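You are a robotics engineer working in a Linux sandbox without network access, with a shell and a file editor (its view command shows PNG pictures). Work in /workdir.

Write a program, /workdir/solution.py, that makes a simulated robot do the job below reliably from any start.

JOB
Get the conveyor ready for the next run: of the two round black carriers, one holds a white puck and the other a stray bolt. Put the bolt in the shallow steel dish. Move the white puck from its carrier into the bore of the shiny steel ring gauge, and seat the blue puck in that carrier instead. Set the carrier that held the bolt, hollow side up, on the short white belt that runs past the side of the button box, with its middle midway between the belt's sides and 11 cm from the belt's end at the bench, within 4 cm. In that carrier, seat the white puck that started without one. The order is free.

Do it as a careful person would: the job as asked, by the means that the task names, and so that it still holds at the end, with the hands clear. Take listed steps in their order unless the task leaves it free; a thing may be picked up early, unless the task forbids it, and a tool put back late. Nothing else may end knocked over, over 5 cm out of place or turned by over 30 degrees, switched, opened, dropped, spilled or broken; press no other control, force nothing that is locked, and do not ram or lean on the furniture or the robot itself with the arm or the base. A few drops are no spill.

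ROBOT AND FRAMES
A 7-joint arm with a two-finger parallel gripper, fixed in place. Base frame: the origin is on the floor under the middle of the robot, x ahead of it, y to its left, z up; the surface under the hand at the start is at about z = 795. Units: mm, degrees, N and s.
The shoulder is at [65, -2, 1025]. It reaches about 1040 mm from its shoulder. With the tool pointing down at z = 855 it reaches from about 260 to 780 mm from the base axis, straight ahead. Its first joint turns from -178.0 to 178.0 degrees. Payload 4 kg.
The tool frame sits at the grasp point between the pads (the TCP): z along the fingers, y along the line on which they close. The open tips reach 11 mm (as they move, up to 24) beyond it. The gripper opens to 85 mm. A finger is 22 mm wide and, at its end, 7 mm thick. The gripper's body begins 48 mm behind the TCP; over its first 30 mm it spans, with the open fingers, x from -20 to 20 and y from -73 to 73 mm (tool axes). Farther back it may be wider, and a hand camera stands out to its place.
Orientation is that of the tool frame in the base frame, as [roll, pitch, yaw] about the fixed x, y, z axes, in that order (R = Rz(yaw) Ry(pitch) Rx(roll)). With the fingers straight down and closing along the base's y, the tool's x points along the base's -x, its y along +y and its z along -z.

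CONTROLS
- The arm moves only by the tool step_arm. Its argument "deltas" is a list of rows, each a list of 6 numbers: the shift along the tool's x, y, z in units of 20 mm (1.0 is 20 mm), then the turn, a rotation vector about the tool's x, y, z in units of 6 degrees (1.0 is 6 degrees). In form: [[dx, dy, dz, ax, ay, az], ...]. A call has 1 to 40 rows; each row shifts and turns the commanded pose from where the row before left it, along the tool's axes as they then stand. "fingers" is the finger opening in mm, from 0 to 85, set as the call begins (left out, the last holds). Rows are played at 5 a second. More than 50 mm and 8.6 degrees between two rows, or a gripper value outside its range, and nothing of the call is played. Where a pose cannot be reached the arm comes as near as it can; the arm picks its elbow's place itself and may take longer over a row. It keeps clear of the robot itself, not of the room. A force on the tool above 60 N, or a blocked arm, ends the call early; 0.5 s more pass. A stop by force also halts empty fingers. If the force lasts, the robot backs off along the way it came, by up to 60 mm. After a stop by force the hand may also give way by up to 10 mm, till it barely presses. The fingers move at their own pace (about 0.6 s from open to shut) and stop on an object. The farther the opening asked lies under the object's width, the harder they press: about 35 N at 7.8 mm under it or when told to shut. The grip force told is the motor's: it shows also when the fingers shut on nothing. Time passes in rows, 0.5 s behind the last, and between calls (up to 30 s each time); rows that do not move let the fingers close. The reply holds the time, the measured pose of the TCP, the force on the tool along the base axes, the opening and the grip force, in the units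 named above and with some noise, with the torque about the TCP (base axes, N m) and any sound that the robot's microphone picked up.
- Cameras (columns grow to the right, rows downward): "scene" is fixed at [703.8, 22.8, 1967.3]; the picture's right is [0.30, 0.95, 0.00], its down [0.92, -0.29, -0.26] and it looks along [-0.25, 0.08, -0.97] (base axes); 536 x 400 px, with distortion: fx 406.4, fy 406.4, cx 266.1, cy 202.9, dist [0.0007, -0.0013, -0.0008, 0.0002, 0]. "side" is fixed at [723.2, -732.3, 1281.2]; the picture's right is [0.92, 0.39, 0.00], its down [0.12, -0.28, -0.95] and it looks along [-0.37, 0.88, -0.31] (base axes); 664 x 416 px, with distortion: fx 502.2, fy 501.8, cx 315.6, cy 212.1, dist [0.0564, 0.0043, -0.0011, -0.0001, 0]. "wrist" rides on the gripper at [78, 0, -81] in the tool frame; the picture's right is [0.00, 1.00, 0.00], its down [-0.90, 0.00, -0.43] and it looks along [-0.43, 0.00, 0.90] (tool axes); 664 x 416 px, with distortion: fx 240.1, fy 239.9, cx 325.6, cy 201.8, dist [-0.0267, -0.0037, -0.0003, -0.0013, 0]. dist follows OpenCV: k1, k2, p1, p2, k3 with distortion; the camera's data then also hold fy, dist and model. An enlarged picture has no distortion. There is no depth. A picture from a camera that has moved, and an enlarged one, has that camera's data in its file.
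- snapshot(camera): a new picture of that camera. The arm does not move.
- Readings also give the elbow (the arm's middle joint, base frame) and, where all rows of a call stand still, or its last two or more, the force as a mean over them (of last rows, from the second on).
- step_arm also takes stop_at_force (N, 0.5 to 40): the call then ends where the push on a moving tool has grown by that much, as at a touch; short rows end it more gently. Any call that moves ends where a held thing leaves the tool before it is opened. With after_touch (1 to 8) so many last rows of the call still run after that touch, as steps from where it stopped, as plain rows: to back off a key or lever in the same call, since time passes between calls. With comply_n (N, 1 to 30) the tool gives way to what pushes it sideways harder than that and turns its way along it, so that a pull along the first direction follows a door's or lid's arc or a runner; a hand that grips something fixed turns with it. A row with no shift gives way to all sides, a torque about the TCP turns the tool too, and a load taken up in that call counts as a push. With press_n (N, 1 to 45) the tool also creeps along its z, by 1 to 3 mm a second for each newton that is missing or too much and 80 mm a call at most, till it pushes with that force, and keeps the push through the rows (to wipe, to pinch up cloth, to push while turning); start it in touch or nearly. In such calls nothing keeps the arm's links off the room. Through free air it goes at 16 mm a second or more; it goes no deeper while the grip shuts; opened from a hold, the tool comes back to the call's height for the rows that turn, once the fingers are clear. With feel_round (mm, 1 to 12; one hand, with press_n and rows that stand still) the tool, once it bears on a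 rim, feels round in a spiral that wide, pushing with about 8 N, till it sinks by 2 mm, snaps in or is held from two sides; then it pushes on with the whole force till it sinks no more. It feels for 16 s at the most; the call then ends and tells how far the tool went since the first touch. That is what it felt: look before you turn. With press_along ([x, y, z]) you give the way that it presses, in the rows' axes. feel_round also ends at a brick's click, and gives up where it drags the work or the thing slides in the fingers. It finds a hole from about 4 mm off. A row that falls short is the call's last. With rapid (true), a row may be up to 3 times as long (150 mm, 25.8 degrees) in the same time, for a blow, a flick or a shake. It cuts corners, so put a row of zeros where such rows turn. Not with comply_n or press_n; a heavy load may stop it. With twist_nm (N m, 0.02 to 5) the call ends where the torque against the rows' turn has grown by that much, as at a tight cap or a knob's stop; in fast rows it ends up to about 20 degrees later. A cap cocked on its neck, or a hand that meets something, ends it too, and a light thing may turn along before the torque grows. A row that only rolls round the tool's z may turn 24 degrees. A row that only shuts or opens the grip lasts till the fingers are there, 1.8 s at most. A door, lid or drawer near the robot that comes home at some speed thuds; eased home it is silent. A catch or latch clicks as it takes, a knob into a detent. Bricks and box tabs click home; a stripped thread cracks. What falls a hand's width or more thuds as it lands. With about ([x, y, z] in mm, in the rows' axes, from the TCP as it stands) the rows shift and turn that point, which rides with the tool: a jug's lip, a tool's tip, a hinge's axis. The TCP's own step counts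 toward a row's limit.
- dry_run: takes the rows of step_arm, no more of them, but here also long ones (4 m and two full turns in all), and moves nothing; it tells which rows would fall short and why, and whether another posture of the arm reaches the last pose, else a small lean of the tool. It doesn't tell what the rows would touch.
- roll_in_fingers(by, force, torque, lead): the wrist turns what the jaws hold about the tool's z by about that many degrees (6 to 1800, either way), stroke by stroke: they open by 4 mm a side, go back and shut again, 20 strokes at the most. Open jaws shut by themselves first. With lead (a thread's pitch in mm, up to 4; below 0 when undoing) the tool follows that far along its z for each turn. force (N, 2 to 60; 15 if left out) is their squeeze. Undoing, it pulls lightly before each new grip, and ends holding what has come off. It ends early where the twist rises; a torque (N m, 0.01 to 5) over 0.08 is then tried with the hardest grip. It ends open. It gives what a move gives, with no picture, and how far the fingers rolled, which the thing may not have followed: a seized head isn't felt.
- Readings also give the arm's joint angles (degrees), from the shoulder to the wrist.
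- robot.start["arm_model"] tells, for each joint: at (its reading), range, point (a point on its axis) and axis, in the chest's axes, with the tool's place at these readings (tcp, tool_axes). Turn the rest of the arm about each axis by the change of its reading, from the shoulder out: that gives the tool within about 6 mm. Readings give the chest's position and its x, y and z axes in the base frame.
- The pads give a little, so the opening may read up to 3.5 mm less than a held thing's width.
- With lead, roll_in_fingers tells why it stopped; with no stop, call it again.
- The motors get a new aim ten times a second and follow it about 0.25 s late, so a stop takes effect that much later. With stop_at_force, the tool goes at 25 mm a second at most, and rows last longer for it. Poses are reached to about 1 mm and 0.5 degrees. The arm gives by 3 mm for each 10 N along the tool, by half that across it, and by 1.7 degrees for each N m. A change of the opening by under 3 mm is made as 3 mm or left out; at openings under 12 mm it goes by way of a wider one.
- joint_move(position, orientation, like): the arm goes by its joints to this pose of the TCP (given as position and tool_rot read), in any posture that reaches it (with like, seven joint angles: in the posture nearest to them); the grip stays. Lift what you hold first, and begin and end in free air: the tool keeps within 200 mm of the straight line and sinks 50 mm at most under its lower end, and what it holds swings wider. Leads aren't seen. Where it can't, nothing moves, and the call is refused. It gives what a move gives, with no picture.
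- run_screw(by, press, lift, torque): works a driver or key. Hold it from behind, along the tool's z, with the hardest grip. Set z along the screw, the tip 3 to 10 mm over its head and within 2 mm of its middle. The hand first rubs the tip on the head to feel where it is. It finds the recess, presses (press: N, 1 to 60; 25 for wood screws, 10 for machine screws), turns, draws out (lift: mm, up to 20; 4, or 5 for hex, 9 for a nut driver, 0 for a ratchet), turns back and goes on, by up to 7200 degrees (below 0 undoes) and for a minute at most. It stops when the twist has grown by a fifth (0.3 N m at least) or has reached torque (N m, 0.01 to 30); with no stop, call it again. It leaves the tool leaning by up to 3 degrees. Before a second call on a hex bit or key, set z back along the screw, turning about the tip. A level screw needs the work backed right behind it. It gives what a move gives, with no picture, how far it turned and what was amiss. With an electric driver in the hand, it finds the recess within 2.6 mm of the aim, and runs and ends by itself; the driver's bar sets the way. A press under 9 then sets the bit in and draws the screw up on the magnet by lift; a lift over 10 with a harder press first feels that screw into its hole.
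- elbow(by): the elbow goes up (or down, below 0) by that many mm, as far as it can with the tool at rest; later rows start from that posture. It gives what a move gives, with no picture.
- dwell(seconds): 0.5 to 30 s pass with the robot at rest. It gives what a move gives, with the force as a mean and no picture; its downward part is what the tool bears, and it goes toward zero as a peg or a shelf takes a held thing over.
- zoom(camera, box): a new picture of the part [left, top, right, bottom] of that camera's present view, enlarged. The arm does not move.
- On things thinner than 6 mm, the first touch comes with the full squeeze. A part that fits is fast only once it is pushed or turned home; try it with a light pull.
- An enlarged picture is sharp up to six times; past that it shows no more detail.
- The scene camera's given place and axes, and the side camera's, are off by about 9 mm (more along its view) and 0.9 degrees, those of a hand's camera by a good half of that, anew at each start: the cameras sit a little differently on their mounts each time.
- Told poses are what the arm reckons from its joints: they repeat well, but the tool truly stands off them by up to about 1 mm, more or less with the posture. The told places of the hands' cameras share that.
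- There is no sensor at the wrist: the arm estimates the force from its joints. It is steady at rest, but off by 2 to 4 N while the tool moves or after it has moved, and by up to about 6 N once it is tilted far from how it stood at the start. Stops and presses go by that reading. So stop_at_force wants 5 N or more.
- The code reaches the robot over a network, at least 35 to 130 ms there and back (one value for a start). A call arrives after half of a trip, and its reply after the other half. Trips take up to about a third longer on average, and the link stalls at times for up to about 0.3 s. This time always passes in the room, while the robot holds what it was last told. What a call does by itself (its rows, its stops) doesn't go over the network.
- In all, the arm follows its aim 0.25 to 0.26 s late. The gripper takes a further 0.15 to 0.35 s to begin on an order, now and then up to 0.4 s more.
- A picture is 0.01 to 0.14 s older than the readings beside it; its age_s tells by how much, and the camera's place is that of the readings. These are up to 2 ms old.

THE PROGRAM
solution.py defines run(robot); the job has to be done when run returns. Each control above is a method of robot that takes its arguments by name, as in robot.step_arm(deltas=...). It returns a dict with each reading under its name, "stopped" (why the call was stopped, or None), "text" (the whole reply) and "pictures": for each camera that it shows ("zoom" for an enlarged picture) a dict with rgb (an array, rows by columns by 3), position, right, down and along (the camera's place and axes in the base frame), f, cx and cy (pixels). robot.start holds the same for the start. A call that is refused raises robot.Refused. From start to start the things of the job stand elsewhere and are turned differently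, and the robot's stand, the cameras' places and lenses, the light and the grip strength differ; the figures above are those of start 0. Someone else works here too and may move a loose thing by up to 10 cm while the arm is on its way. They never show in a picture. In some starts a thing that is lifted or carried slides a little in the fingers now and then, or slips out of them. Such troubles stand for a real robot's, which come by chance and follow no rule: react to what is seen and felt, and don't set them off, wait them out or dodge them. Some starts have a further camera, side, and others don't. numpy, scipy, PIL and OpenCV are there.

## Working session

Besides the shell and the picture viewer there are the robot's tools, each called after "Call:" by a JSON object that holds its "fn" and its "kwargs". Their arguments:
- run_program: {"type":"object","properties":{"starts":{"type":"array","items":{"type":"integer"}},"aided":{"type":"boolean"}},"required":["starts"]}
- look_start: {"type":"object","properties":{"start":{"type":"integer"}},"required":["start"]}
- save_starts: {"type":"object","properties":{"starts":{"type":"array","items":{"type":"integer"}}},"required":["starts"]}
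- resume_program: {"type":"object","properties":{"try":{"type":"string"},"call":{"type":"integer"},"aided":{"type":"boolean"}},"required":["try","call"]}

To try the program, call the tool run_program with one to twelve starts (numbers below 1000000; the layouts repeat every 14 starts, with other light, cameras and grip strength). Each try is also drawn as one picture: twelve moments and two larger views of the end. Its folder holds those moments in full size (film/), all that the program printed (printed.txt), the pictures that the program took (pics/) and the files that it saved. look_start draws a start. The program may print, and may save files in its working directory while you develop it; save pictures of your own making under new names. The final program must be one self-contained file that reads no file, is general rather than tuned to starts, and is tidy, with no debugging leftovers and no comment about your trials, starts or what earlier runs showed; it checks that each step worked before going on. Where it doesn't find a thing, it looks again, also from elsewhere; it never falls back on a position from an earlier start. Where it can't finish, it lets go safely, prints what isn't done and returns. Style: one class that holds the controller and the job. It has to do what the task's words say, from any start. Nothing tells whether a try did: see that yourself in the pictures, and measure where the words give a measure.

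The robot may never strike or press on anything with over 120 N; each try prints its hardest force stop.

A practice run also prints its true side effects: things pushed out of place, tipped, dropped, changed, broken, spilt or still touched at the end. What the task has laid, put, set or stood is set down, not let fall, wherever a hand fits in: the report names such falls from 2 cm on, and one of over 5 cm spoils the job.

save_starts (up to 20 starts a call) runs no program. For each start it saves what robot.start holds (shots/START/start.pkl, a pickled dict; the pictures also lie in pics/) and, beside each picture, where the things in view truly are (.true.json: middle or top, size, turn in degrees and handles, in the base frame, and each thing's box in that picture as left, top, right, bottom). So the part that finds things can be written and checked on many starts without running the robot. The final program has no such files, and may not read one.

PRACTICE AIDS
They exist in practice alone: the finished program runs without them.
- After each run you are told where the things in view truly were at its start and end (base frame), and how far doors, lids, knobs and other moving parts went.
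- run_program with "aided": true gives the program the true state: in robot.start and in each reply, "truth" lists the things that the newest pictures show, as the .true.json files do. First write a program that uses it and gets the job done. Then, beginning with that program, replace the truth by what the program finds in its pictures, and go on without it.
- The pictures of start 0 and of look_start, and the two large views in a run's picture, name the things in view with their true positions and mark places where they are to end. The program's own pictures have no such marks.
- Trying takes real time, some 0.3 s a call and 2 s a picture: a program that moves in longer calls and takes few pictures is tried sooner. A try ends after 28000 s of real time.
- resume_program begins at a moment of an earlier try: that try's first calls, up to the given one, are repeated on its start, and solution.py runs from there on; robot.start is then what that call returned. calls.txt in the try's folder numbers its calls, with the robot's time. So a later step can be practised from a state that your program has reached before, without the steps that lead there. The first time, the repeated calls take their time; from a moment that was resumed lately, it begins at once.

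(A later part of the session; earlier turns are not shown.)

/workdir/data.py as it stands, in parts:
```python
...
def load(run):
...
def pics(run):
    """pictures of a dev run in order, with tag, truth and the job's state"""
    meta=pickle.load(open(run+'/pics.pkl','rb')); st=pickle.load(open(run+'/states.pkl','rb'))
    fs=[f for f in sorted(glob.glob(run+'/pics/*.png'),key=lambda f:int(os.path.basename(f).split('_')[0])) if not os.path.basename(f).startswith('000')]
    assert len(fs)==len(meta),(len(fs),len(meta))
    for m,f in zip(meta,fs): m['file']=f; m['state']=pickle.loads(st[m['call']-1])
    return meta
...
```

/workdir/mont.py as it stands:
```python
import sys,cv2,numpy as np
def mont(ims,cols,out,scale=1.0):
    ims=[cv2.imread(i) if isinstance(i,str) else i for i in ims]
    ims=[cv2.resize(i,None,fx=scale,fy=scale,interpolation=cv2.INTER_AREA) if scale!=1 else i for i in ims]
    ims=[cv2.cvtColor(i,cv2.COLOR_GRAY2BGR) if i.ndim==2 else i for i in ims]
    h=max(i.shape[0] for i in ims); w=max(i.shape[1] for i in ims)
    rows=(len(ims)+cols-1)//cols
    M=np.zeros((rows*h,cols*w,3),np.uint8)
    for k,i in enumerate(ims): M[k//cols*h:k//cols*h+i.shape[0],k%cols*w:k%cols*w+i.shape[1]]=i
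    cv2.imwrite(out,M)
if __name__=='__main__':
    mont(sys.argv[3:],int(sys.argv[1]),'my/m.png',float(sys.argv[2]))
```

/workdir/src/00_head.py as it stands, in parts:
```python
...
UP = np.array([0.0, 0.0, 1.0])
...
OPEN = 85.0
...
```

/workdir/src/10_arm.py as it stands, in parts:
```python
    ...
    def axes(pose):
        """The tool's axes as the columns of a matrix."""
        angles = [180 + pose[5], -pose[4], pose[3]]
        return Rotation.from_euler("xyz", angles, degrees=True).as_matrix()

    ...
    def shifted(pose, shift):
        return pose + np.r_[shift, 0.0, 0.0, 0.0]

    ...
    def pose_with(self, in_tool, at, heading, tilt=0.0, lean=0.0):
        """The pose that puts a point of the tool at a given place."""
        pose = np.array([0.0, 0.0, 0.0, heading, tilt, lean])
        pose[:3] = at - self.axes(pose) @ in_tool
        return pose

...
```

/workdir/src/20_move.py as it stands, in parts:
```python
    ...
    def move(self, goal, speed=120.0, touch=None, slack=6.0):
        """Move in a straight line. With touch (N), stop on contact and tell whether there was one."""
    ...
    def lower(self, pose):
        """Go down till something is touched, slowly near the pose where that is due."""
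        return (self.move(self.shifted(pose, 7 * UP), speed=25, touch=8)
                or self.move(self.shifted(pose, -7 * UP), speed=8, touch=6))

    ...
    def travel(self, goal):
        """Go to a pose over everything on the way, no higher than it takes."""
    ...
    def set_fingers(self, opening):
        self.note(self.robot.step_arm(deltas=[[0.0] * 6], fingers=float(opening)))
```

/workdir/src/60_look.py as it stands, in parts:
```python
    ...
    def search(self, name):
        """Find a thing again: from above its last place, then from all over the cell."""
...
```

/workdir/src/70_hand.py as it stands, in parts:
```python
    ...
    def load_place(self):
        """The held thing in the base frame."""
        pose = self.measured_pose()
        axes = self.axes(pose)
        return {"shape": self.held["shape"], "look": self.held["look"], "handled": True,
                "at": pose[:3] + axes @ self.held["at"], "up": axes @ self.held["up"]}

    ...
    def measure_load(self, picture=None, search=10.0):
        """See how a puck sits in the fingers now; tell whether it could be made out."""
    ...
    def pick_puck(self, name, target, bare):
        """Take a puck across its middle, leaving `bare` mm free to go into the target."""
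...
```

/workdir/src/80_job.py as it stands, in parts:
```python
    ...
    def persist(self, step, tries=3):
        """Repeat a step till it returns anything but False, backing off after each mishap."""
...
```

Call:
{"fn": "run_program", "kwargs": {"starts": [21,27,28,29,30,31,32,33,34,35,36,37], "aided": true}}

```text
start 21: the program ran to its end; ended at 325 s after 214 calls; force stops 0; side effects: none; picture: runs/022_start21/film.png
truly, at the start (base frame, mm): bolt middle [473.0, 90.0, 812.0], turned -90.0 degrees; scrap dish top [528.0, 560.0, 799.0], turned -166.0 degrees; puck middle [796.0, 364.0, 963.0], turned -90.0 degrees; ring gauge bore top [273.0, 225.0, 795.0], turned -119.0 degrees; puck middle [327.0, 24.0, 804.0], turned -63.0 degrees; carrier top [796.0, 364.0, 953.0], turned -90.0 degrees; puck carrier middle [473.0, 90.0, 801.0], turned -90.0 degrees; cross belt start top [800.0, 160.0, 945.0], turned -90.0 degrees; puck middle [426.0, 228.0, 804.0], turned -89.0 degrees; carrier top [473.0, 90.0, 803.0], turned -90.0 degrees; ring gauge middle [273.0, 225.0, 802.0], turned -119.0 degrees
truly, at the end (base frame, mm): bolt middle [531.0, 563.0, 808.0], turned -132.0 degrees; scrap dish top [528.0, 560.0, 799.0], turned -166.0 degrees; puck middle [273.0, 225.0, 804.0], turned 1.0 degrees; ring gauge bore top [273.0, 225.0, 795.0], turned -119.0 degrees; puck middle [795.0, 363.0, 963.0], turned -170.0 degrees; carrier top [796.0, 364.0, 953.0], turned -90.0 degrees; puck carrier middle [790.0, 164.0, 951.0], turned 5.0 degrees; cross belt start top [800.0, 160.0, 945.0], turned -90.0 degrees; puck middle [789.0, 164.0, 962.0], turned -149.0 degrees; carrier top [790.0, 164.0, 953.0], turned 5.0 degrees; ring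 gauge middle [273.0, 225.0, 802.0], turned -119.0 degrees
truly, parts that move: start button slides from 0 (shut) to 4 (open) mm: -0 at the start, -0 to -0 on the way, -0 at the end; stop button slides from 0 (shut) to 4 (open) mm: -0 at the start, -0 to -0 on the way, -0 at the end; direction switch turns from -30 (shut) to 30 (open) degrees: -30 at the start, -30 to -30 on the way, -30 at the end; reset button slides from 0 (shut) to 4 (open) mm: -0 at the start, -0 to -0 on the way, -0 at the end; jog button slides from 0 (shut) to 4 (open) mm: -0 at the start, -0 to -0 on the way, -0 at the end; camera hold switch turns from -30 (shut) to 30 (open) degrees: -30 at the start, -30 to -30 on the way, -30 at the end
Trouble: the blue puck slipped out of the fingers.
Trouble: the blue puck slipped out of the fingers.
The conveyor is ready.

start 27: the program ran to its end; ended at 297 s after 191 calls; force stops 0; side effects: none; picture: runs/022_start27/film.png
truly, at the start (base frame, mm): bolt middle [404.0, 140.0, 812.0], turned -90.0 degrees; scrap dish top [354.0, 639.0, 799.0], turned -139.0 degrees; puck middle [746.0, 414.0, 963.0], turned -90.0 degrees; ring gauge bore top [276.0, 308.0, 795.0], turned -87.0 degrees; puck middle [270.0, -101.0, 804.0], turned 12.0 degrees; carrier top [746.0, 414.0, 953.0], turned -90.0 degrees; puck carrier middle [404.0, 140.0, 801.0], turned -90.0 degrees; cross belt start top [750.0, 210.0, 945.0], turned -90.0 degrees; puck middle [496.0, 338.0, 804.0], turned -56.0 degrees; carrier top [404.0, 140.0, 803.0], turned -90.0 degrees; start button middle [639.0, -55.0, 874.0], slid to -0.0 (shut 0.0, open 4.0); ring gauge middle [276.0, 308.0, 802.0], turned -87.0 degrees; stop button middle [639.0, -117.0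, 874.0], slid to -0.0 (shut 0.0, open 4.0)
truly, at the end (base frame, mm): bolt middle [355.0, 644.0, 808.0], turned -111.0 degrees; scrap dish top [354.0, 639.0, 799.0], turned -139.0 degrees; puck middle [276.0, 308.0, 804.0], turned -129.0 degrees; ring gauge bore top [276.0, 308.0, 795.0], turned -87.0 degrees; puck middle [746.0, 413.0, 963.0], turned 171.0 degrees; carrier top [746.0, 414.0, 953.0], turned -90.0 degrees; puck carrier middle [738.0, 215.0, 951.0], turned -12.0 degrees; cross belt start top [750.0, 210.0, 945.0], turned -90.0 degrees; puck middle [737.0, 215.0, 962.0], turned -59.0 degrees; carrier top [738.0, 215.0, 953.0], turned -12.0 degrees; ring gauge middle [276.0, 308.0, 802.0], turned -87.0 degrees
truly, parts that move: start button slides from 0 (shut) to 4 (open) mm: -0 at the start, -0 to -0 on the way, -0 at the end; stop button slides from 0 (shut) to 4 (open) mm: -0 at the start, -0 to -0 on the way, -0 at the end; reset button slides from 0 (shut) to 4 (open) mm: -0 at the start, -0 to -0 on the way, -0 at the end; direction switch turns from -30 (shut) to 30 (open) degrees: -30 at the start, -30 to -30 on the way, -30 at the end; jog button slides from 0 (shut) to 4 (open) mm: -0 at the start, -0 to -0 on the way, -0 at the end; camera hold switch turns from -30 (shut) to 30 (open) degrees: -30 at the start, -30 to -30 on the way, -30 at the end; read button slides from 0 (shut) to 4 (open) mm: -0 at the start, -0 to -0 on the way, -0 at the end
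The conveyor is ready.

start 28: the program ran to its end; ended at 307 s after 186 calls; force stops 0; side effects: none; picture: runs/022_start28/film.png
truly, at the start (base frame, mm): bolt middle [383.0, 40.0, 812.0], turned -90.0 degrees; scrap dish top [475.0, 522.0, 799.0], turned -97.0 degrees; puck middle [746.0, 314.0, 963.0], turned -90.0 degrees; ring gauge bore top [217.0, 109.0, 795.0], turned -90.0 degrees; puck middle [295.0, -134.0, 804.0], turned 88.0 degrees; carrier top [746.0, 314.0, 953.0], turned -90.0 degrees; puck carrier middle [383.0, 40.0, 801.0], turned -90.0 degrees; cross belt start top [750.0, 110.0, 945.0], turned -90.0 degrees; puck middle [406.0, 207.0, 804.0], turned 146.0 degrees; carrier top [383.0, 40.0, 803.0], turned -90.0 degrees; start button middle [639.0, -155.0, 874.0], slid to -0.0 (shut 0.0, open 4.0); stop button middle [639.0, -217.0, 874.0], slid to -0.0 (shut 0.0, open 4.0)
truly, at the end (base frame, mm): bolt middle [477.0, 527.0, 808.0], turned -131.0 degrees; scrap dish top [475.0, 522.0, 799.0], turned -97.0 degrees; puck middle [216.0, 111.0, 804.0], turned 32.0 degrees; ring gauge bore top [216.0, 111.0, 795.0], turned -90.0 degrees; puck middle [746.0, 314.0, 963.0], turned 58.0 degrees; carrier top [746.0, 314.0, 953.0], turned -90.0 degrees; puck carrier middle [739.0, 116.0, 951.0], turned -40.0 degrees; cross belt start top [750.0, 110.0, 945.0], turned -90.0 degrees; puck middle [739.0, 115.0, 962.0], turned 76.0 degrees; carrier top [739.0, 116.0, 953.0], turned -40.0 degrees; ring gauge middle [216.0, 111.0, 802.0], turned -90.0 degrees
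truly, parts that move: start button slides from 0 (shut) to 4 (open) mm: -0 at the start, -0 to -0 on the way, -0 at the end; stop button slides from 0 (shut) to 4 (open) mm: -0 at the start, -0 to -0 on the way, -0 at the end; direction switch turns from -30 (shut) to 30 (open) degrees: -30 at the start, -30 to -30 on the way, -30 at the end; reset button slides from 0 (shut) to 4 (open) mm: -0 at the start, -0 to -0 on the way, -0 at the end; jog button slides from 0 (shut) to 4 (open) mm: -0 at the start, -0 to -0 on the way, -0 at the end; camera hold switch turns from -30 (shut) to 30 (open) degrees: -30 at the start, -30 to -30 on the way, -30 at the end; read button slides from 0 (shut) to 4 (open) mm: -0 at the start, -0 to -0 on the way, -0 at the end
The conveyor is ready.

start 29: the program ran to its end; ended at 329 s after 205 calls; force stops 0; side effects: none; picture: runs/022_start29/film.png
truly, at the start (base frame, mm): bolt middle [385.0, 90.0, 812.0], turned -90.0 degrees; scrap dish top [492.0, 530.0, 799.0], turned 92.0 degrees; puck middle [746.0, 364.0, 963.0], turned -90.0 degrees; ring gauge bore top [315.0, 290.0, 795.0], turned 140.0 degrees; puck middle [278.0, -57.0, 804.0], turned 14.0 degrees; carrier top [746.0, 364.0, 953.0], turned -90.0 degrees; puck carrier middle [385.0, 90.0, 801.0], turned -90.0 degrees; cross belt start top [750.0, 160.0, 945.0], turned -90.0 degrees; puck middle [467.0, 369.0, 804.0], turned 111.0 degrees; carrier top [385.0, 90.0, 803.0], turned -90.0 degrees; ring gauge middle [315.0, 290.0, 802.0], turned 140.0 degrees
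truly, at the end (base frame, mm): bolt middle [492.0, 534.0, 808.0], turned -102.0 degrees; scrap dish top [492.0, 530.0, 799.0], turned 92.0 degrees; puck middle [315.0, 290.0, 804.0], turned -8.0 degrees; ring gauge bore top [315.0, 290.0, 795.0], turned 140.0 degrees; puck middle [745.0, 364.0, 963.0], turned 16.0 degrees; carrier top [746.0, 364.0, 953.0], turned -90.0 degrees; puck carrier middle [739.0, 164.0, 951.0], turned 35.0 degrees; cross belt start top [750.0, 160.0, 945.0], turned -90.0 degrees; puck middle [738.0, 164.0, 962.0], turned 51.0 degrees; carrier top [739.0, 164.0, 953.0], turned 35.0 degrees; ring gauge middle [315.0, 290.0, 802.0], turned 140.0 degrees
truly, parts that move: start button slides from 0 (shut) to 4 (open) mm: -0 at the start, -0 to -0 on the way, -0 at the end; stop button slides from 0 (shut) to 4 (open) mm: -0 at the start, -0 to -0 on the way, -0 at the end; direction switch turns from -30 (shut) to 30 (open) degrees: -30 at the start, -30 to -30 on the way, -30 at the end; reset button slides from 0 (shut) to 4 (open) mm: -0 at the start, -0 to -0 on the way, -0 at the end; jog button slides from 0 (shut) to 4 (open) mm: -0 at the start, -0 to -0 on the way, -0 at the end; camera hold switch turns from -30 (shut) to 30 (open) degrees: -30 at the start, -30 to -30 on the way, -30 at the end; read button slides from 0 (shut) to 4 (open) mm: -0 at the start, -0 to -0 on the way, -0 at the end
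Trouble: the blue puck slipped out of the fingers.
The conveyor is ready.

start 30: the program ran to its end; ended at 286 s after 188 calls; force stops 0; side effects: none; picture: runs/022_start30/film.png
truly, at the start (base frame, mm): bolt middle [440.0, 90.0, 812.0], turned -90.0 degrees; scrap dish top [480.0, 531.0, 799.0], turned 68.0 degrees; puck middle [746.0, 364.0, 963.0], turned -90.0 degrees; ring gauge bore top [249.0, 226.0, 795.0], turned -118.0 degrees; puck middle [366.0, -88.0, 804.0], turned -87.0 degrees; carrier top [746.0, 364.0, 953.0], turned -90.0 degrees; puck carrier middle [440.0, 90.0, 801.0], turned -90.0 degrees; cross belt start top [750.0, 160.0, 945.0], turned -90.0 degrees; puck middle [425.0, 212.0, 804.0], turned 36.0 degrees; carrier top [440.0, 90.0, 803.0], turned -90.0 degrees; ring gauge middle [249.0, 226.0, 802.0], turned -118.0 degrees
truly, at the end (base frame, mm): bolt middle [484.0, 534.0, 808.0], turned -131.0 degrees; scrap dish top [480.0, 531.0, 799.0], turned 68.0 degrees; puck middle [249.0, 227.0, 804.0], turned 0.0 degrees; ring gauge bore top [249.0, 227.0, 795.0], turned -118.0 degrees; puck middle [745.0, 364.0, 963.0], turned -108.0 degrees; carrier top [746.0, 364.0, 953.0], turned -90.0 degrees; puck carrier middle [745.0, 165.0, 951.0], turned -176.0 degrees; cross belt start top [750.0, 160.0, 945.0], turned -90.0 degrees; puck middle [744.0, 165.0, 962.0], turned 65.0 degrees; carrier top [745.0, 165.0, 953.0], turned -176.0 degrees; ring gauge middle [249.0, 227.0, 802.0], turned -118.0 degrees
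truly, parts that move: start button slides from 0 (shut) to 4 (open) mm: -0 at the start, -0 to -0 on the way, -0 at the end; stop button slides from 0 (shut) to 4 (open) mm: -0 at the start, -0 to -0 on the way, -0 at the end; direction switch turns from -30 (shut) to 30 (open) degrees: -30 at the start, -30 to -30 on the way, -30 at the end; reset button slides from 0 (shut) to 4 (open) mm: -0 at the start, -0 to -0 on the way, -0 at the end; jog button slides from 0 (shut) to 4 (open) mm: -0 at the start, -0 to -0 on the way, -0 at the end; camera hold switch turns from -30 (shut) to 30 (open) degrees: -30 at the start, -30 to -30 on the way, -30 at the end; read button slides from 0 (shut) to 4 (open) mm: -0 at the start, -0 to -0 on the way, -0 at the end
The conveyor is ready.

start 31: the program ran to its end; ended at 277 s after 178 calls; force stops 0; side effects: none; picture: runs/022_start31/film.png
truly, at the start (base frame, mm): bolt middle [463.0, 90.0, 812.0], turned -90.0 degrees; scrap dish top [421.0, 515.0, 799.0], turned -35.0 degrees; puck middle [796.0, 364.0, 963.0], turned -90.0 degrees; ring gauge bore top [312.0, 222.0, 795.0], turned -172.0 degrees; puck middle [356.0, 102.0, 804.0], turned -90.0 degrees; carrier top [796.0, 364.0, 953.0], turned -90.0 degrees; puck carrier middle [463.0, 90.0, 801.0], turned -90.0 degrees; cross belt start top [800.0, 160.0, 945.0], turned -90.0 degrees; puck middle [532.0, 263.0, 804.0], turned 75.0 degrees; carrier top [463.0, 90.0, 803.0], turned -90.0 degrees; ring gauge middle [312.0, 222.0, 802.0], turned -172.0 degrees
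truly, at the end (base frame, mm): bolt middle [423.0, 520.0, 808.0], turned -121.0 degrees; scrap dish top [421.0, 515.0, 799.0], turned -35.0 degrees; puck middle [312.0, 222.0, 804.0], turned -149.0 degrees; ring gauge bore top [312.0, 222.0, 795.0], turned -172.0 degrees; puck middle [796.0, 363.0, 963.0], turned -9.0 degrees; carrier top [796.0, 364.0, 953.0], turned -90.0 degrees; puck carrier middle [790.0, 163.0, 951.0], turned -8.0 degrees; cross belt start top [800.0, 160.0, 945.0], turned -90.0 degrees; puck middle [789.0, 163.0, 962.0], turned 26.0 degrees; carrier top [790.0, 163.0, 953.0], turned -8.0 degrees; ring gauge middle [312.0, 222.0, 802.0], turned -172.0 degrees
truly, parts that move: start button slides from 0 (shut) to 4 (open) mm: -0 at the start, -0 to -0 on the way, -0 at the end; stop button slides from 0 (shut) to 4 (open) mm: -0 at the start, -0 to -0 on the way, -0 at the end; direction switch turns from -30 (shut) to 30 (open) degrees: -30 at the start, -30 to -30 on the way, -30 at the end; reset button slides from 0 (shut) to 4 (open) mm: -0 at the start, -0 to -0 on the way, -0 at the end; jog button slides from 0 (shut) to 4 (open) mm: -0 at the start, -0 to -0 on the way, -0 at the end; camera hold switch turns from -30 (shut) to 30 (open) degrees: -30 at the start, -30 to -30 on the way, -30 at the end
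The conveyor is ready.

start 32: the program ran to its end; ended at 304 s after 181 calls; force stops 0; side effects: none; picture: runs/022_start32/film.png
truly, at the start (base frame, mm): bolt middle [391.0, 90.0, 812.0], turned -90.0 degrees; scrap dish top [449.0, 530.0, 799.0], turned 58.0 degrees; puck middle [746.0, 364.0, 963.0], turned -90.0 degrees; ring gauge bore top [390.0, 266.0, 795.0], turned 55.0 degrees; puck middle [213.0, 127.0, 804.0], turned 46.0 degrees; carrier top [746.0, 364.0, 953.0], turned -90.0 degrees; puck carrier middle [391.0, 90.0, 801.0], turned -90.0 degrees; cross belt start top [750.0, 160.0, 945.0], turned -90.0 degrees; puck middle [545.0, 98.0, 804.0], turned 4.0 degrees; carrier top [391.0, 90.0, 803.0], turned -90.0 degrees; start button middle [639.0, -105.0, 874.0], slid to -0.0 (shut 0.0, open 4.0); stop button middle [639.0, -167.0, 874.0], slid to -0.0 (shut 0.0, open 4.0); ring gauge middle [390.0, 266.0, 802.0], turned 55.0 degrees; reset button middle [639.0, -229.0, 874.0], slid to -0.0 (shut 0.0, open 4.0)
truly, at the end (base frame, mm): bolt middle [450.0, 535.0, 808.0], turned -121.0 degrees; scrap dish top [449.0, 530.0, 799.0], turned 58.0 degrees; puck middle [389.0, 269.0, 804.0], turned -29.0 degrees; ring gauge bore top [389.0, 269.0, 795.0], turned 55.0 degrees; puck middle [745.0, 364.0, 963.0], turned -77.0 degrees; carrier top [746.0, 364.0, 953.0], turned -90.0 degrees; puck carrier middle [738.0, 167.0, 951.0], turned 34.0 degrees; cross belt start top [750.0, 160.0, 945.0], turned -90.0 degrees; puck middle [737.0, 167.0, 962.0], turned -27.0 degrees; carrier top [738.0, 167.0, 953.0], turned 34.0 degrees; ring gauge middle [389.0, 269.0, 802.0], turned 55.0 degrees
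truly, parts that move: start button slides from 0 (shut) to 4 (open) mm: -0 at the start, -0 to -0 on the way, -0 at the end; stop button slides from 0 (shut) to 4 (open) mm: -0 at the start, -0 to -0 on the way, -0 at the end; reset button slides from 0 (shut) to 4 (open) mm: -0 at the start, -0 to -0 on the way, -0 at the end; direction switch turns from -30 (shut) to 30 (open) degrees: -30 at the start, -30 to -30 on the way, -30 at the end; jog button slides from 0 (shut) to 4 (open) mm: -0 at the start, -0 to -0 on the way, -0 at the end; camera hold switch turns from -30 (shut) to 30 (open) degrees: -30 at the start, -30 to -30 on the way, -30 at the end
The conveyor is ready.

start 33: the program ran to its end; ended at 295 s after 185 calls; force stops 0; side effects: none; picture: runs/022_start33/film.png
truly, at the start (base frame, mm): bolt middle [387.0, 40.0, 812.0], turned -90.0 degrees; scrap dish top [327.0, 428.0, 799.0], turned -86.0 degrees; puck middle [746.0, 314.0, 963.0], turned -90.0 degrees; ring gauge bore top [239.0, 70.0, 795.0], turned 59.0 degrees; puck middle [406.0, -82.0, 804.0], turned -98.0 degrees; carrier top [746.0, 314.0, 953.0], turned -90.0 degrees; puck carrier middle [387.0, 40.0, 801.0], turned -90.0 degrees; cross belt start top [750.0, 110.0, 945.0], turned -90.0 degrees; puck middle [503.0, 148.0, 804.0], turned -77.0 degrees; carrier top [387.0, 40.0, 803.0], turned -90.0 degrees; start button middle [639.0, -155.0, 874.0], slid to -0.0 (shut 0.0, open 4.0); stop button middle [639.0, -217.0, 874.0], slid to -0.0 (shut 0.0, open 4.0)
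truly, at the end (base frame, mm): bolt middle [330.0, 433.0, 808.0], turned -121.0 degrees; scrap dish top [327.0, 428.0, 799.0], turned -86.0 degrees; puck middle [239.0, 70.0, 804.0], turned 21.0 degrees; ring gauge bore top [239.0, 70.0, 795.0], turned 59.0 degrees; puck middle [746.0, 314.0, 963.0], turned -108.0 degrees; carrier top [746.0, 314.0, 953.0], turned -90.0 degrees; puck carrier middle [742.0, 114.0, 951.0], turned -40.0 degrees; cross belt start top [750.0, 110.0, 945.0], turned -90.0 degrees; puck middle [741.0, 114.0, 962.0], turned -128.0 degrees; carrier top [742.0, 114.0, 953.0], turned -40.0 degrees; ring gauge middle [239.0, 70.0, 802.0], turned 59.0 degrees; plain steel dish middle [327.0, 428.0, 811.0], turned -86.0 degrees
truly, parts that move: start button slides from 0 (shut) to 4 (open) mm: -0 at the start, -0 to -0 on the way, -0 at the end; stop button slides from 0 (shut) to 4 (open) mm: -0 at the start, -0 to -0 on the way, -0 at the end; direction switch turns from -30 (shut) to 30 (open) degrees: -30 at the start, -30 to -30 on the way, -30 at the end; reset button slides from 0 (shut) to 4 (open) mm: -0 at the start, -0 to -0 on the way, -0 at the end; jog button slides from 0 (shut) to 4 (open) mm: -0 at the start, -0 to -0 on the way, -0 at the end; camera hold switch turns from -30 (shut) to 30 (open) degrees: -30 at the start, -30 to -30 on the way, -30 at the end
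The conveyor is ready.

start 34: the program ran to its end; ended at 293 s after 176 calls; force stops 0; side effects: none; picture: runs/022_start34/film.png
truly, at the start (base frame, mm): bolt middle [545.0, 135.0, 812.0], turned -90.0 degrees; scrap dish top [536.0, 515.0, 799.0], turned -127.0 degrees; puck middle [796.0, 364.0, 963.0], turned -90.0 degrees; ring gauge bore top [336.0, 387.0, 795.0], turned -64.0 degrees; puck middle [398.0, -90.0, 804.0], turned -81.0 degrees; carrier top [796.0, 364.0, 953.0], turned -90.0 degrees; puck carrier middle [545.0, 135.0, 801.0], turned -90.0 degrees; cross belt start top [800.0, 160.0, 945.0], turned -90.0 degrees; puck middle [560.0, 242.0, 804.0], turned -161.0 degrees; carrier top [545.0, 135.0, 803.0], turned -90.0 degrees; ring gauge middle [336.0, 387.0, 802.0], turned -64.0 degrees
truly, at the end (base frame, mm): bolt middle [539.0, 520.0, 808.0], turned -121.0 degrees; scrap dish top [536.0, 515.0, 799.0], turned -127.0 degrees; puck middle [336.0, 387.0, 804.0], turned -10.0 degrees; ring gauge bore top [336.0, 387.0, 795.0], turned -64.0 degrees; puck middle [795.0, 365.0, 963.0], turned -137.0 degrees; carrier top [796.0, 364.0, 953.0], turned -90.0 degrees; puck carrier middle [789.0, 163.0, 951.0], turned -16.0 degrees; cross belt start top [800.0, 160.0, 945.0], turned -90.0 degrees; puck middle [789.0, 163.0, 962.0], turned 160.0 degrees; carrier top [789.0, 163.0, 953.0], turned -16.0 degrees; ring gauge middle [336.0, 387.0, 802.0], turned -64.0 degrees
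truly, parts that move: start button slides from 0 (shut) to 4 (open) mm: -0 at the start, -0 to -0 on the way, -0 at the end; stop button slides from 0 (shut) to 4 (open) mm: -0 at the start, -0 to -0 on the way, -0 at the end; direction switch turns from -30 (shut) to 30 (open) degrees: -30 at the start, -30 to -30 on the way, -30 at the end; reset button slides from 0 (shut) to 4 (open) mm: -0 at the start, -0 to -0 on the way, -0 at the end; camera hold switch turns from -30 (shut) to 30 (open) degrees: -30 at the start, -30 to -30 on the way, -30 at the end; jog button slides from 0 (shut) to 4 (open) mm: -0 at the start, -0 to -0 on the way, -0 at the end; read button slides from 0 (shut) to 4 (open) mm: -0 at the start, -0 to -0 on the way, -0 at the end
The conveyor is ready.

start 35: the program ran to its end; ended at 330 s after 188 calls; force stops 0; side effects: none; picture: runs/022_start35/film.png
truly, at the start (base frame, mm): bolt middle [473.0, 90.0, 812.0], turned -90.0 degrees; scrap dish top [528.0, 560.0, 799.0], turned -166.0 degrees; puck middle [796.0, 364.0, 963.0], turned -90.0 degrees; ring gauge bore top [273.0, 225.0, 795.0], turned -119.0 degrees; puck middle [327.0, 24.0, 804.0], turned -63.0 degrees; carrier top [796.0, 364.0, 953.0], turned -90.0 degrees; puck carrier middle [473.0, 90.0, 801.0], turned -90.0 degrees; cross belt start top [800.0, 160.0, 945.0], turned -90.0 degrees; puck middle [426.0, 228.0, 804.0], turned -89.0 degrees; carrier top [473.0, 90.0, 803.0], turned -90.0 degrees; ring gauge middle [273.0, 225.0, 802.0], turned -119.0 degrees
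truly, at the end (base frame, mm): bolt middle [530.0, 564.0, 808.0], turned -131.0 degrees; scrap dish top [528.0, 560.0, 799.0], turned -166.0 degrees; puck middle [275.0, 227.0, 804.0], turned 2.0 degrees; ring gauge bore top [275.0, 227.0, 795.0], turned -121.0 degrees; puck middle [796.0, 363.0, 963.0], turned -134.0 degrees; carrier top [796.0, 364.0, 953.0], turned -90.0 degrees; puck carrier middle [792.0, 165.0, 951.0], turned 5.0 degrees; cross belt start top [800.0, 160.0, 945.0], turned -90.0 degrees; puck middle [791.0, 165.0, 962.0], turned -71.0 degrees; carrier top [792.0, 165.0, 953.0], turned 5.0 degrees; ring gauge middle [275.0, 227.0, 802.0], turned -121.0 degrees
truly, parts that move: start button slides from 0 (shut) to 4 (open) mm: -0 at the start, -0 to -0 on the way, -0 at the end; stop button slides from 0 (shut) to 4 (open) mm: -0 at the start, -0 to -0 on the way, -0 at the end; direction switch turns from -30 (shut) to 30 (open) degrees: -30 at the start, -30 to -30 on the way, -30 at the end; reset button slides from 0 (shut) to 4 (open) mm: -0 at the start, -0 to -0 on the way, -0 at the end; jog button slides from 0 (shut) to 4 (open) mm: -0 at the start, -0 to -0 on the way, -0 at the end
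The conveyor is ready.

start 36: the program ran to its end; ended at 302 s after 191 calls; force stops 0; side effects: none; picture: runs/022_start36/film.png
truly, at the start (base frame, mm): bolt middle [452.0, 40.0, 812.0], turned -90.0 degrees; scrap dish top [303.0, 465.0, 799.0], turned 21.0 degrees; puck middle [796.0, 314.0, 963.0], turned -90.0 degrees; ring gauge bore top [315.0, 214.0, 795.0], turned -110.0 degrees; puck middle [333.0, 81.0, 804.0], turned 96.0 degrees; carrier top [796.0, 314.0, 953.0], turned -90.0 degrees; puck carrier middle [452.0, 40.0, 801.0], turned -90.0 degrees; cross belt start top [800.0, 110.0, 945.0], turned -90.0 degrees; puck middle [541.0, 404.0, 804.0], turned 154.0 degrees; carrier top [452.0, 40.0, 803.0], turned -90.0 degrees; ring gauge middle [315.0, 214.0, 802.0], turned -110.0 degrees
truly, at the end (base frame, mm): bolt middle [301.0, 463.0, 808.0], turned 59.0 degrees; scrap dish top [303.0, 465.0, 799.0], turned 21.0 degrees; puck middle [317.0, 215.0, 804.0], turned -129.0 degrees; ring gauge bore top [317.0, 215.0, 795.0], turned -112.0 degrees; puck middle [795.0, 314.0, 963.0], turned -175.0 degrees; carrier top [796.0, 314.0, 953.0], turned -90.0 degrees; puck carrier middle [791.0, 115.0, 951.0], turned 9.0 degrees; cross belt start top [800.0, 110.0, 945.0], turned -90.0 degrees; puck middle [790.0, 115.0, 962.0], turned 95.0 degrees; carrier top [791.0, 115.0, 953.0], turned 9.0 degrees; ring gauge middle [317.0, 215.0, 802.0], turned -112.0 degrees
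truly, parts that move: start button slides from 0 (shut) to 4 (open) mm: -0 at the start, -0 to -0 on the way, -0 at the end; stop button slides from 0 (shut) to 4 (open) mm: -0 at the start, -0 to -0 on the way, -0 at the end; direction switch turns from -30 (shut) to 30 (open) degrees: -30 at the start, -30 to -30 on the way, -30 at the end; reset button slides from 0 (shut) to 4 (open) mm: -0 at the start, -0 to -0 on the way, -0 at the end; jog button slides from 0 (shut) to 4 (open) mm: -0 at the start, -0 to -0 on the way, -0 at the end; camera hold switch turns from -30 (shut) to 30 (open) degrees: -30 at the start, -30 to -30 on the way, -30 at the end
The conveyor is ready.

start 37: the program ran to its end; ended at 316 s after 184 calls; force stops 0; side effects: none; picture: runs/022_start37/film.png
truly, at the start (base frame, mm): bolt middle [385.0, -10.0, 812.0], turned -90.0 degrees; scrap dish top [379.0, 363.0, 799.0], turned 127.0 degrees; puck middle [746.0, 264.0, 963.0], turned -90.0 degrees; ring gauge bore top [219.0, 166.0, 795.0], turned 71.0 degrees; puck middle [237.0, -191.0, 804.0], turned 75.0 degrees; carrier top [746.0, 264.0, 953.0], turned -90.0 degrees; puck carrier middle [385.0, -10.0, 801.0], turned -90.0 degrees; cross belt start top [750.0, 60.0, 945.0], turned -90.0 degrees; puck middle [527.0, 160.0, 804.0], turned 46.0 degrees; carrier top [385.0, -10.0, 803.0], turned -90.0 degrees; plain steel dish middle [379.0, 363.0, 811.0], turned 127.0 degrees; ring gauge middle [219.0, 166.0, 802.0], turned 71.0 degrees; puck carrier middle [746.0, 264.0, 952.0], turned -90.0 degrees
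truly, at the end (base frame, mm): bolt middle [383.0, 368.0, 808.0], turned -131.0 degrees; scrap dish top [379.0, 363.0, 799.0], turned 127.0 degrees; puck middle [219.0, 166.0, 805.0], turned 31.0 degrees; ring gauge bore top [219.0, 166.0, 795.0], turned 71.0 degrees; puck middle [746.0, 264.0, 963.0], turned 45.0 degrees; carrier top [746.0, 264.0, 953.0], turned -90.0 degrees; puck carrier middle [739.0, 65.0, 951.0], turned -36.0 degrees; cross belt start top [750.0, 60.0, 945.0], turned -90.0 degrees; puck middle [739.0, 65.0, 962.0], turned -5.0 degrees; carrier top [739.0, 65.0, 953.0], turned -36.0 degrees; ring gauge middle [219.0, 166.0, 802.0], turned 71.0 degrees; plain steel dish middle [379.0, 363.0, 811.0], turned 127.0 degrees
truly, parts that move: start button slides from 0 (shut) to 4 (open) mm: -0 at the start, -0 to -0 on the way, -0 at the end; stop button slides from 0 (shut) to 4 (open) mm: -0 at the start, -0 to -0 on the way, -0 at the end; direction switch turns from -30 (shut) to 30 (open) degrees: -30 at the start, -30 to -30 on the way, -30 at the end; reset button slides from 0 (shut) to 4 (open) mm: -0 at the start, -0 to -0 on the way, -0 at the end; jog button slides from 0 (shut) to 4 (open) mm: -0 at the start, -0 to -0 on the way, -0 at the end; camera hold switch turns from -30 (shut) to 30 (open) degrees: -30 at the start, -30 to -30 on the way, -30 at the end
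The conveyor is ready.
```

```bash
cd /workdir && cat > moved.py <<'EOF'
from data import *
import sys
for run in sys.argv[1:]:
    meta=pickle.load(open(run+'/pics.pkl','rb')); st=pickle.load(open(run+'/states.pkl','rb'))
    last={}; out=[]
    first_grip=min([c for c,s in st.items() if pickle.loads(s)['held']] or [999])
    for m in meta:
        for t in m['truth'] or []:
            if t['name'] not in ('puck','puck carrier','bolt','ring gauge','scrap dish'): continue
            p=np.array(t.get('centre',t.get('top')))
            if t['name'] in ('puck','puck carrier') and m['call']>first_grip: continue
            if t['name']=='bolt' and m['call']>first_grip-2: continue
            L=last.setdefault(t['name'],[])
            if not any(np.linalg.norm(p-q)<6 for q in L):
                if L and (t['name'] not in('puck','puck carrier') or len(L)>={'puck':3,'puck carrier':2}[t['name']]): out.append((m['call'],t['name'],p.round().tolist(),[q.round().tolist() for q in L]))
                L.append(p)
    log=open(run+'/dev.log').read()
    print(run[5:],'feel',log.count('feel_round'),'home',log.count('> press_home'),'search',log.count('> search'),out)
EOF
python3 moved.py runs/014_* runs/016_* runs/022_*
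```

```text
014_start1 feel 0 home 0 search 3 []
014_start10 feel 1 home 0 search 0 []
014_start13 feel 1 home 1 search 14 []
014_start15 feel 0 home 0 search 2 []
014_start16 feel 1 home 1 search 2 []
014_start6 feel 1 home 0 search 0 []
016_start17 feel 0 home 0 search 1 []
016_start18 feel 0 home 0 search 4 []
016_start19 feel 1 home 0 search 1 []
016_start21 feel 0 home 0 search 4 [(48, 'scrap dish', [501.0, 630.0, 799.0], [[528.0, 560.0, 799.0]])]
016_start22 feel 1 home 0 search 1 []
016_start23 feel 0 home 0 search 4 []
016_start24 feel 1 home 0 search 4 []
016_start25 feel 1 home 0 search 1 []
016_start26 feel 0 home 0 search 0 []
016_start3 feel 0 home 0 search 0 []
022_start21 feel 0 home 0 search 2 []
022_start27 feel 0 home 0 search 1 []
022_start28 feel 1 home 0 search 0 []
022_start29 feel 0 home 0 search 1 []
022_start30 feel 1 home 0 search 0 []
022_start31 feel 1 home 0 search 0 []
022_start32 feel 1 home 0 search 0 []
022_start33 feel 0 home 0 search 0 []
022_start34 feel 0 home 0 search 1 []
022_start35 feel 1 home 0 search 1 []
022_start36 feel 1 home 0 search 0 []
022_start37 feel 0 home 0 search 0 []
```

```bash
cd /workdir && for s in 27 34 35; do echo == $s; grep -B7 -A8 "> search" runs/022_start$s/dev.log | grep -v "in hand" | cut -c1-210; done; grep -m3 truth runs/022_start34/dev.log; grep -m3 truth runs/014_start6/dev.log
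```

```text
== 27
    #82 step_arm {'fingers': 85.0} t 154.5 [713.5, 204.6, 1045.9] [180.0, -29.9, 20.0] F [1.5, 2.4, 1.8] w 85.2 0.1  
    > inspect (loose white puck, .) call 82
      #83 joint_move  t 159.0 [489.3, 311.5, 1005.2] [179.9, -30.1, 79.9] F [3.9, 0.1, 0.2] w 85.2 0.0  
      #84 step_arm  t 160.8 [489.5, 311.1, 870.7] [-180.0, -30.1, 80.0] F [2.8, 0.2, 2.3] w 85.2 0.1  
      #85 zoom -> pic[23]
         truth bolt:355,644,808/0 dish:354,639,799/ puck:746,414,963/0 puck:270,-101,804/0 carrier:738,215,951/0 puck:489,383,804/0 gauge:276,308,802/0 carrier:746,414,952/0
      fit_outline ({shape=puck at=[494. 338. 795.]}, 10.00, 3.00) -> {shape=puck at=[494. 338. 795.] support=0.00}
      > search (loose white puck) call 85
        #86 step_arm {'fingers': 85.0} t 161.8 [489.5, 311.1, 870.9] [179.9, -30.1, 80.0] F [3.0, 0.3, 2.0] w 85.2 0.1  
        #87 joint_move  t 167.2 [459.1, 308.9, 1022.2] [-179.8, -20.1, 40.1] F [1.0, 0.0, 1.1] w 85.2 0.1  
        #88 snapshot -> pic[24]
           truth bolt:355,644,808/0 dish:354,639,799/ puck:746,414,963/0 puck:270,-101,804/0 carrier:738,215,951/0 puck:488,390,804/0 gauge:276,308,802/0 carrier:746,414,952/0
        sighting (170) -> [486. 390. 795.]
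      #89 joint_move  t 172.7 [459.3, 385.2, 870.8] [180.0, -30.0, 9.8] F [2.8, 2.6, 0.1] w 85.2 0.1  
      #90 zoom -> pic[25]
         truth bolt:355,644,808/0 dish:354,639,799/ puck:746,414,963/0 puck:270,-101,804/0 carrier:738,215,951/0 puck:488,390,804/0 gauge:276,308,802/0 carrier:746,414,952/0
== 34
  > pick_puck (blue puck, belt carrier, 1.50) call 129
    #130 step_arm {'fingers': 85.0} t 214.9 [332.0, 359.6, 900.8] [180.0, -29.9, 80.0] F [1.1, -0.8, 1.5] w 84.8 0.1  
    > inspect (blue puck, .) call 130
      #131 joint_move  t 219.7 [378.8, -106.5, 870.3] [-180.0, -31.0, 40.0] F [1.2, 0.6, -0.4] w 84.8 0.1  
      #132 zoom -> pic[38]
         truth bolt:539,520,808/0 dish:536,515,799/ puck:336,387,804/0 puck:336,-34,804/0 carrier:789,163,951/0 puck:789,163,962/0
      fit_outline ({shape=puck at=[398. -90. 795.]}, 10.00, 3.00) -> {shape=puck at=[398. -90. 795.] support=0.00}
      > search (blue puck) call 132
        #133 step_arm {'fingers': 85.0} t 220.7 [378.9, -106.2, 870.7] [179.9, -30.9, 40.1] F [1.1, 0.7, -0.6] w 84.8 0.1  
        #134 joint_move  t 227.8 [352.9, -82.5, 1021.7] [-179.8, -19.8, -9.9] F [0.2, -0.2, -0.2] w 84.8 0.1  
        #135 snapshot -> pic[39]
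           truth bolt:539,520,808/0 dish:536,515,799/ puck:336,387,804/0 puck:336,-34,804/0 carrier:789,163,951/0 puck:789,163,962/0
        sighting (170) -> [336. -34. 795.]
      #136 joint_move  t 235.8 [336.5, -59.3, 870.7] [-179.8, -30.9, 89.8] F [-1.0, -0.5, 0.7] w 84.8 0.1  
      #137 zoom -> pic[40]
         truth bolt:539,520,808/0 dish:536,515,799/ puck:336,387,804/0 puck:336,-34,804/0 carrier:789,163,951/0 puck:789,163,962/0
== 35
    #84 step_arm {'fingers': 85.0} t 157.5 [766.7, 154.4, 1050.8] [179.9, -30.0, 20.1] F [1.9, -1.1, 0.1] w 85.1 0.1  
    > inspect (loose white puck, .) call 84
      #85 joint_move  t 163.3 [421.4, 201.6, 909.9] [179.9, -29.9, 80.1] F [1.1, -3.0, 0.4] w 85.1 0.0  
      #86 step_arm  t 165.1 [422.0, 202.0, 872.0] [179.9, -29.9, 80.1] F [0.4, -1.9, -0.8] w 85.1 0.0  
      #87 zoom -> pic[25]
         truth bolt:530,564,808/0 dish:528,560,799/ puck:796,364,963/0 puck:327,24,804/0 carrier:792,165,951/0 puck:444,280,804/0 gauge:273,225,802/0 carrier:796,364,952/0
      fit_outline ({shape=puck at=[426.63 228.43 795.68] up=[ 0. -0.  1.] support=1.00}, 10.00, 3.00) -> {shape=puck at=[426.63 228.43 795.68] up=[ 0. -0.  1.] support=0.00}
      > search (loose white puck) call 87
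        #88 step_arm {'fingers': 85.0} t 166.0 [421.9, 202.0, 871.8] [179.9, -29.9, 80.1] F [0.4, -1.8, -0.9] w 85.1 0.0  
        #89 joint_move  t 173.0 [387.5, 206.0, 1022.5] [-179.9, -20.0, 30.3] F [1.2, -2.1, -0.7] w 85.1 0.0  
        #90 snapshot -> pic[26]
           truth bolt:530,564,808/0 dish:528,560,799/ puck:796,364,963/0 puck:327,24,804/0 carrier:792,165,951/0 puck:444,280,804/0 gauge:273,225,802/0 carrier:796,364,952/0
        sighting (170) -> [444.63 280.43 795.  ]
      #91 joint_move  t 179.4 [418.3, 285.2, 870.7] [-179.7, -30.1, -10.4] F [0.3, 0.4, 1.2] w 84.8 0.1  
      #92 zoom -> pic[27]
         truth bolt:530,564,808/0 dish:528,560,799/ puck:796,364,963/0 puck:327,24,804/0 carrier:792,165,951/0 puck:444,280,804/0 gauge:273,225,802/0 carrier:796,364,952/0
   truth bolt:545,135,812/0 dish:536,515,799/ puck:796,364,963/0 puck:398,-90,804/0 carrier:545,135,801/0 puck:560,242,804/0 gauge:336,387,802/0
   truth bolt:545,135,812/0 dish:536,515,799/ puck:796,364,963/0 puck:398,-90,804/0 carrier:545,135,801/0 puck:560,242,804/0 gauge:336,387,802/0
   truth bolt:545,135,812/0 dish:536,515,799/ puck:796,364,963/0 puck:398,-90,804/0 carrier:545,135,801/0 puck:560,242,804/0
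   truth bolt:545,135,812/0 dish:536,515,799/ puck:796,364,963/0 puck:398,-90,804/0 carrier:545,135,801/0 puck:560,242,804/0 gauge:336,387,802/0
   truth bolt:545,135,812/0 dish:536,515,799/ puck:796,364,963/0 puck:398,-90,804/0 carrier:545,135,801/0 puck:560,242,804/0 gauge:336,387,802/0
   truth bolt:545,135,812/0 dish:536,515,799/ puck:796,364,963/0 puck:398,-90,804/0 carrier:545,135,801/0 puck:560,242,804/0
```

```bash
cd /workdir && cat > slipstat.py <<'EOF'
import sys,re,numpy as np
for run in sys.argv[1:]:
    L=open(run+'/dev.log').read().split('\n')
    for i,l in enumerate(L):
        m=re.search(r"!! Mishap\('the (.*) slipped",l)
        if not m: continue
        prev=[x.strip() for x in L[max(0,i-8):i] if x.strip().startswith('#') and ' t ' in x][-1]
        p=np.array(eval(re.search(r' t [\d.]+ (\[.*?\])',prev)[1]))
        nxt=([x.strip() for x in L[i:] if 'truth' in x] or [''])[0]
        key={'bolt':'bolt','bolt carrier':'carrier'}.get(m[1],'puck')
        c=[(np.array(eval(a)),t) for k,a,t in re.findall(r'(\w+):([-\d,]+)/(\d*)',nxt) if k==key]
        if not c: print(run[5:],m[1],p,'not in view'); continue
        q,t=min(c,key=lambda q:np.linalg.norm((q[0]-p)[:2]))
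        print(run[5:],m[1],p.round().tolist(),'->',q.tolist(),'tilt',t,'fall',round(p[2]-q[2]),'side',round(np.linalg.norm((q-p)[:2])))
EOF
python3 slipstat.py runs/01[0-46]_* runs/022_* | sort -k2,3 | cut -c1-150
```

```text
Traceback (most recent call last):
  File "/workdir/slipstat.py", line 3, in <module>
    L=open(run+'/dev.log').read().split('\n')
      ~~~~^^^^^^^^^^^^^^^^
FileNotFoundError: [Errno 2] No such file or directory: 'runs/012_start0/dev.log'
```

```bash
cd /workdir && python3 slipstat.py runs/013_* runs/014_* runs/016_* runs/022_* | sort -k2,3 | cut -c1-150
```

```text
013_start1 blue puck [278.0, -57.0, 844.0] -> [276, -58, 804] tilt 0 fall 40 side 2
013_start1 blue puck [539.0, 229.0, 844.0] -> [539, 229, 804] tilt 0 fall 40 side 0
013_start1 blue puck [541.0, 252.0, 866.0] -> [539, 229, 804] tilt 0 fall 62 side 23
014_start15 blue puck [531.0, 329.0, 982.0] -> [527, 328, 804] tilt 0 fall 178 side 4
022_start21 blue puck [535.0, 125.0, 886.0] -> [529, 117, 804] tilt 0 fall 82 side 10
022_start21 blue puck [581.0, 269.0, 860.0] -> [579, 258, 804] tilt 0 fall 56 side 11
022_start29 blue puck [546.0, 190.0, 870.0] -> [537, 168, 804] tilt 0 fall 66 side 24
014_start1 bolt carrier [461.0, 147.0, 863.0] -> [498, 128, 801] tilt 0 fall 62 side 41
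014_start1 bolt carrier [484.0, 166.0, 858.0] -> [503, 129, 801] tilt 0 fall 57 side 42
014_start16 bolt carrier [702.0, 153.0, 1004.0] -> [742, 166, 951] tilt 0 fall 53 side 42
016_start17 bolt carrier [456.0, 132.0, 857.0] -> [464, 89, 801] tilt 0 fall 56 side 44
016_start18 bolt carrier [405.0, 132.0, 857.0] -> [391, 90, 801] tilt 0 fall 56 side 44
016_start24 bolt carrier [436.0, 133.0, 884.0] -> [450, 90, 801] tilt 0 fall 83 side 45
016_start24 bolt carrier [487.0, 157.0, 980.0] -> [529, 167, 801] tilt 0 fall 179 side 43
016_start24 bolt carrier [501.0, 202.0, 856.0] -> [528, 168, 801] tilt 0 fall 55 side 43
016_start25 bolt carrier [695.0, 107.0, 1005.0] -> [738, 114, 951] tilt 0 fall 54 side 43
014_start1 carried white puck [611.0, 364.0, 1008.0] -> [668, 359, 959] tilt 19 fall 49 side 57
014_start15 carried white puck [496.0, 276.0, 861.0] -> [503, 286, 804] tilt 0 fall 57 side 12
016_start18 carried white puck [579.0, 366.0, 1008.0] -> [635, 379, 804] tilt 180 fall 204 side 58
016_start18 carried white puck [746.0, 365.0, 1008.0] -> [746, 365, 963] tilt 0 fall 45 side 0
016_start19 carried white puck [391.0, 25.0, 923.0] -> [402, 29, 804] tilt 0 fall 119 side 11
016_start21 carried white puck [458.0, 384.0, 864.0] -> [511, 385, 804] tilt 0 fall 60 side 53
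016_start21 carried white puck [698.0, 365.0, 1011.0] -> [756, 370, 968] tilt 0 fall 43 side 58
016_start21 carried white puck [756.0, 371.0, 1013.0] -> [755, 373, 968] tilt 0 fall 45 side 3
016_start23 carried white puck [206.0, 216.0, 859.0] -> [226, 216, 818] tilt 0 fall 41 side 20
016_start23 carried white puck [227.0, 215.0, 863.0] -> [233, 257, 812] tilt 12 fall 51 side 42
016_start23 carried white puck [346.0, 115.0, 940.0] -> [354, 114, 804] tilt 0 fall 136 side 8
016_start24 carried white puck [568.0, 367.0, 1007.0] -> [403, 405, 818] tilt 0 fall 189 side 170
014_start16 loose white puck [533.0, 161.0, 851.0] -> [530, 180, 804] tilt 0 fall 47 side 19
016_start18 loose white puck [544.0, 140.0, 866.0] -> [544, 131, 804] tilt 0 fall 62 side 9
```

```bash
cd /workdir && grep -n "> pick_puck\|> seat_puck\|> grip" runs/022_start29/dev.log runs/022_start33/dev.log | cut -c1-120; cat > stand_lib.txt <<'EOF'
def stand(job, name, at, heading):
    """dev: stand a puck on its edge"""
    job.tilt_to_reach = lambda *a: 48.0
    job.persist(lambda: job.held or job.pick_puck(name, "ring gauge", 4.0), 5)
    del job.tilt_to_reach
    job.measure_load()
    middle = job.held["at"] + 9.5 * job.held["up"]
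    pose = job.pose_with(middle, at + 38 * UP, heading, -42)
    job.travel(job.pose_with(middle, at + 110 * UP, heading, 0))
    job.move(job.shifted(pose, 30 * UP)); job.lower(pose)
    job.things[name] = dict(job.load_place(), up=UP, lost=True, fell=True); job.things[name]["at"] = at + [25, -20, 0]; job.held = None
    job.set_fingers(OPEN); job.move(job.shifted(job.pose, -60 * job.axes(job.pose)[:, 2] + 10 * UP), speed=40)
    job.move(job.pose_with(middle, at + 160 * UP, heading, 0))
EOF
cat > snip3.py <<EOF
$(cat stand_lib.txt)
def test(job, robot):
    name = "loose white puck"
    stand(job, name, np.array([520., 200, job.bench]), 110)
    job.persist(lambda: job.search(name), 1)
EOF
grep -n "> pick_puck" runs/022_start33/dev.log | head -1
```

```text
runs/022_start29/dev.log:86:    > grip (bolt, 6, 21) call 42
runs/022_start29/dev.log:144:    > grip (bolt carrier, 6, 17) call 68
runs/022_start29/dev.log:176:  > pick_puck (loose white puck, bolt carrier, 1.50) call 81
runs/022_start29/dev.log:190:    > grip (loose white puck, 70, 80) call 88
runs/022_start29/dev.log:195:  > seat_puck (bolt carrier, 8.00) call 90
runs/022_start29/dev.log:276:  > pick_puck (carried white puck, ring gauge, 6.00) call 113
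runs/022_start29/dev.log:289:    > grip (carried white puck, 70, 80) call 119
runs/022_start29/dev.log:294:  > seat_puck (ring gauge, 0.00) call 121
runs/022_start29/dev.log:373:  > pick_puck (blue puck, belt carrier, 1.50) call 143
runs/022_start29/dev.log:386:    > grip (blue puck, 70, 80) call 149
runs/022_start29/dev.log:391:  > seat_puck (belt carrier, 8.00) call 151
runs/022_start29/dev.log:422:  > pick_puck (blue puck, belt carrier, 1.50) call 161
runs/022_start29/dev.log:437:    > grip (blue puck, 70, 80) call 167
runs/022_start29/dev.log:442:  > seat_puck (belt carrier, 8.00) call 169
runs/022_start33/dev.log:101:    > grip (bolt, 6, 21) call 47
runs/022_start33/dev.log:159:    > grip (bolt carrier, 6, 17) call 73
runs/022_start33/dev.log:191:  > pick_puck (loose white puck, bolt carrier, 1.50) call 86
runs/022_start33/dev.log:205:    > grip (loose white puck, 70, 80) call 93
runs/022_start33/dev.log:210:  > seat_puck (bolt carrier, 8.00) call 95
runs/022_start33/dev.log:273:  > pick_puck (carried white puck, ring gauge, 6.00) call 114
runs/022_start33/dev.log:286:    > grip (carried white puck, 70, 80) call 120
runs/022_start33/dev.log:291:  > seat_puck (ring gauge, 0.00) call 122
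runs/022_start33/dev.log:359:  > pick_puck (blue puck, belt carrier, 1.50) call 141
runs/022_start33/dev.log:372:    > grip (blue puck, 70, 80) call 147
runs/022_start33/dev.log:377:  > seat_puck (belt carrier, 8.00) call 149
191:  > pick_puck (loose white puck, bolt carrier, 1.50) call 86
```

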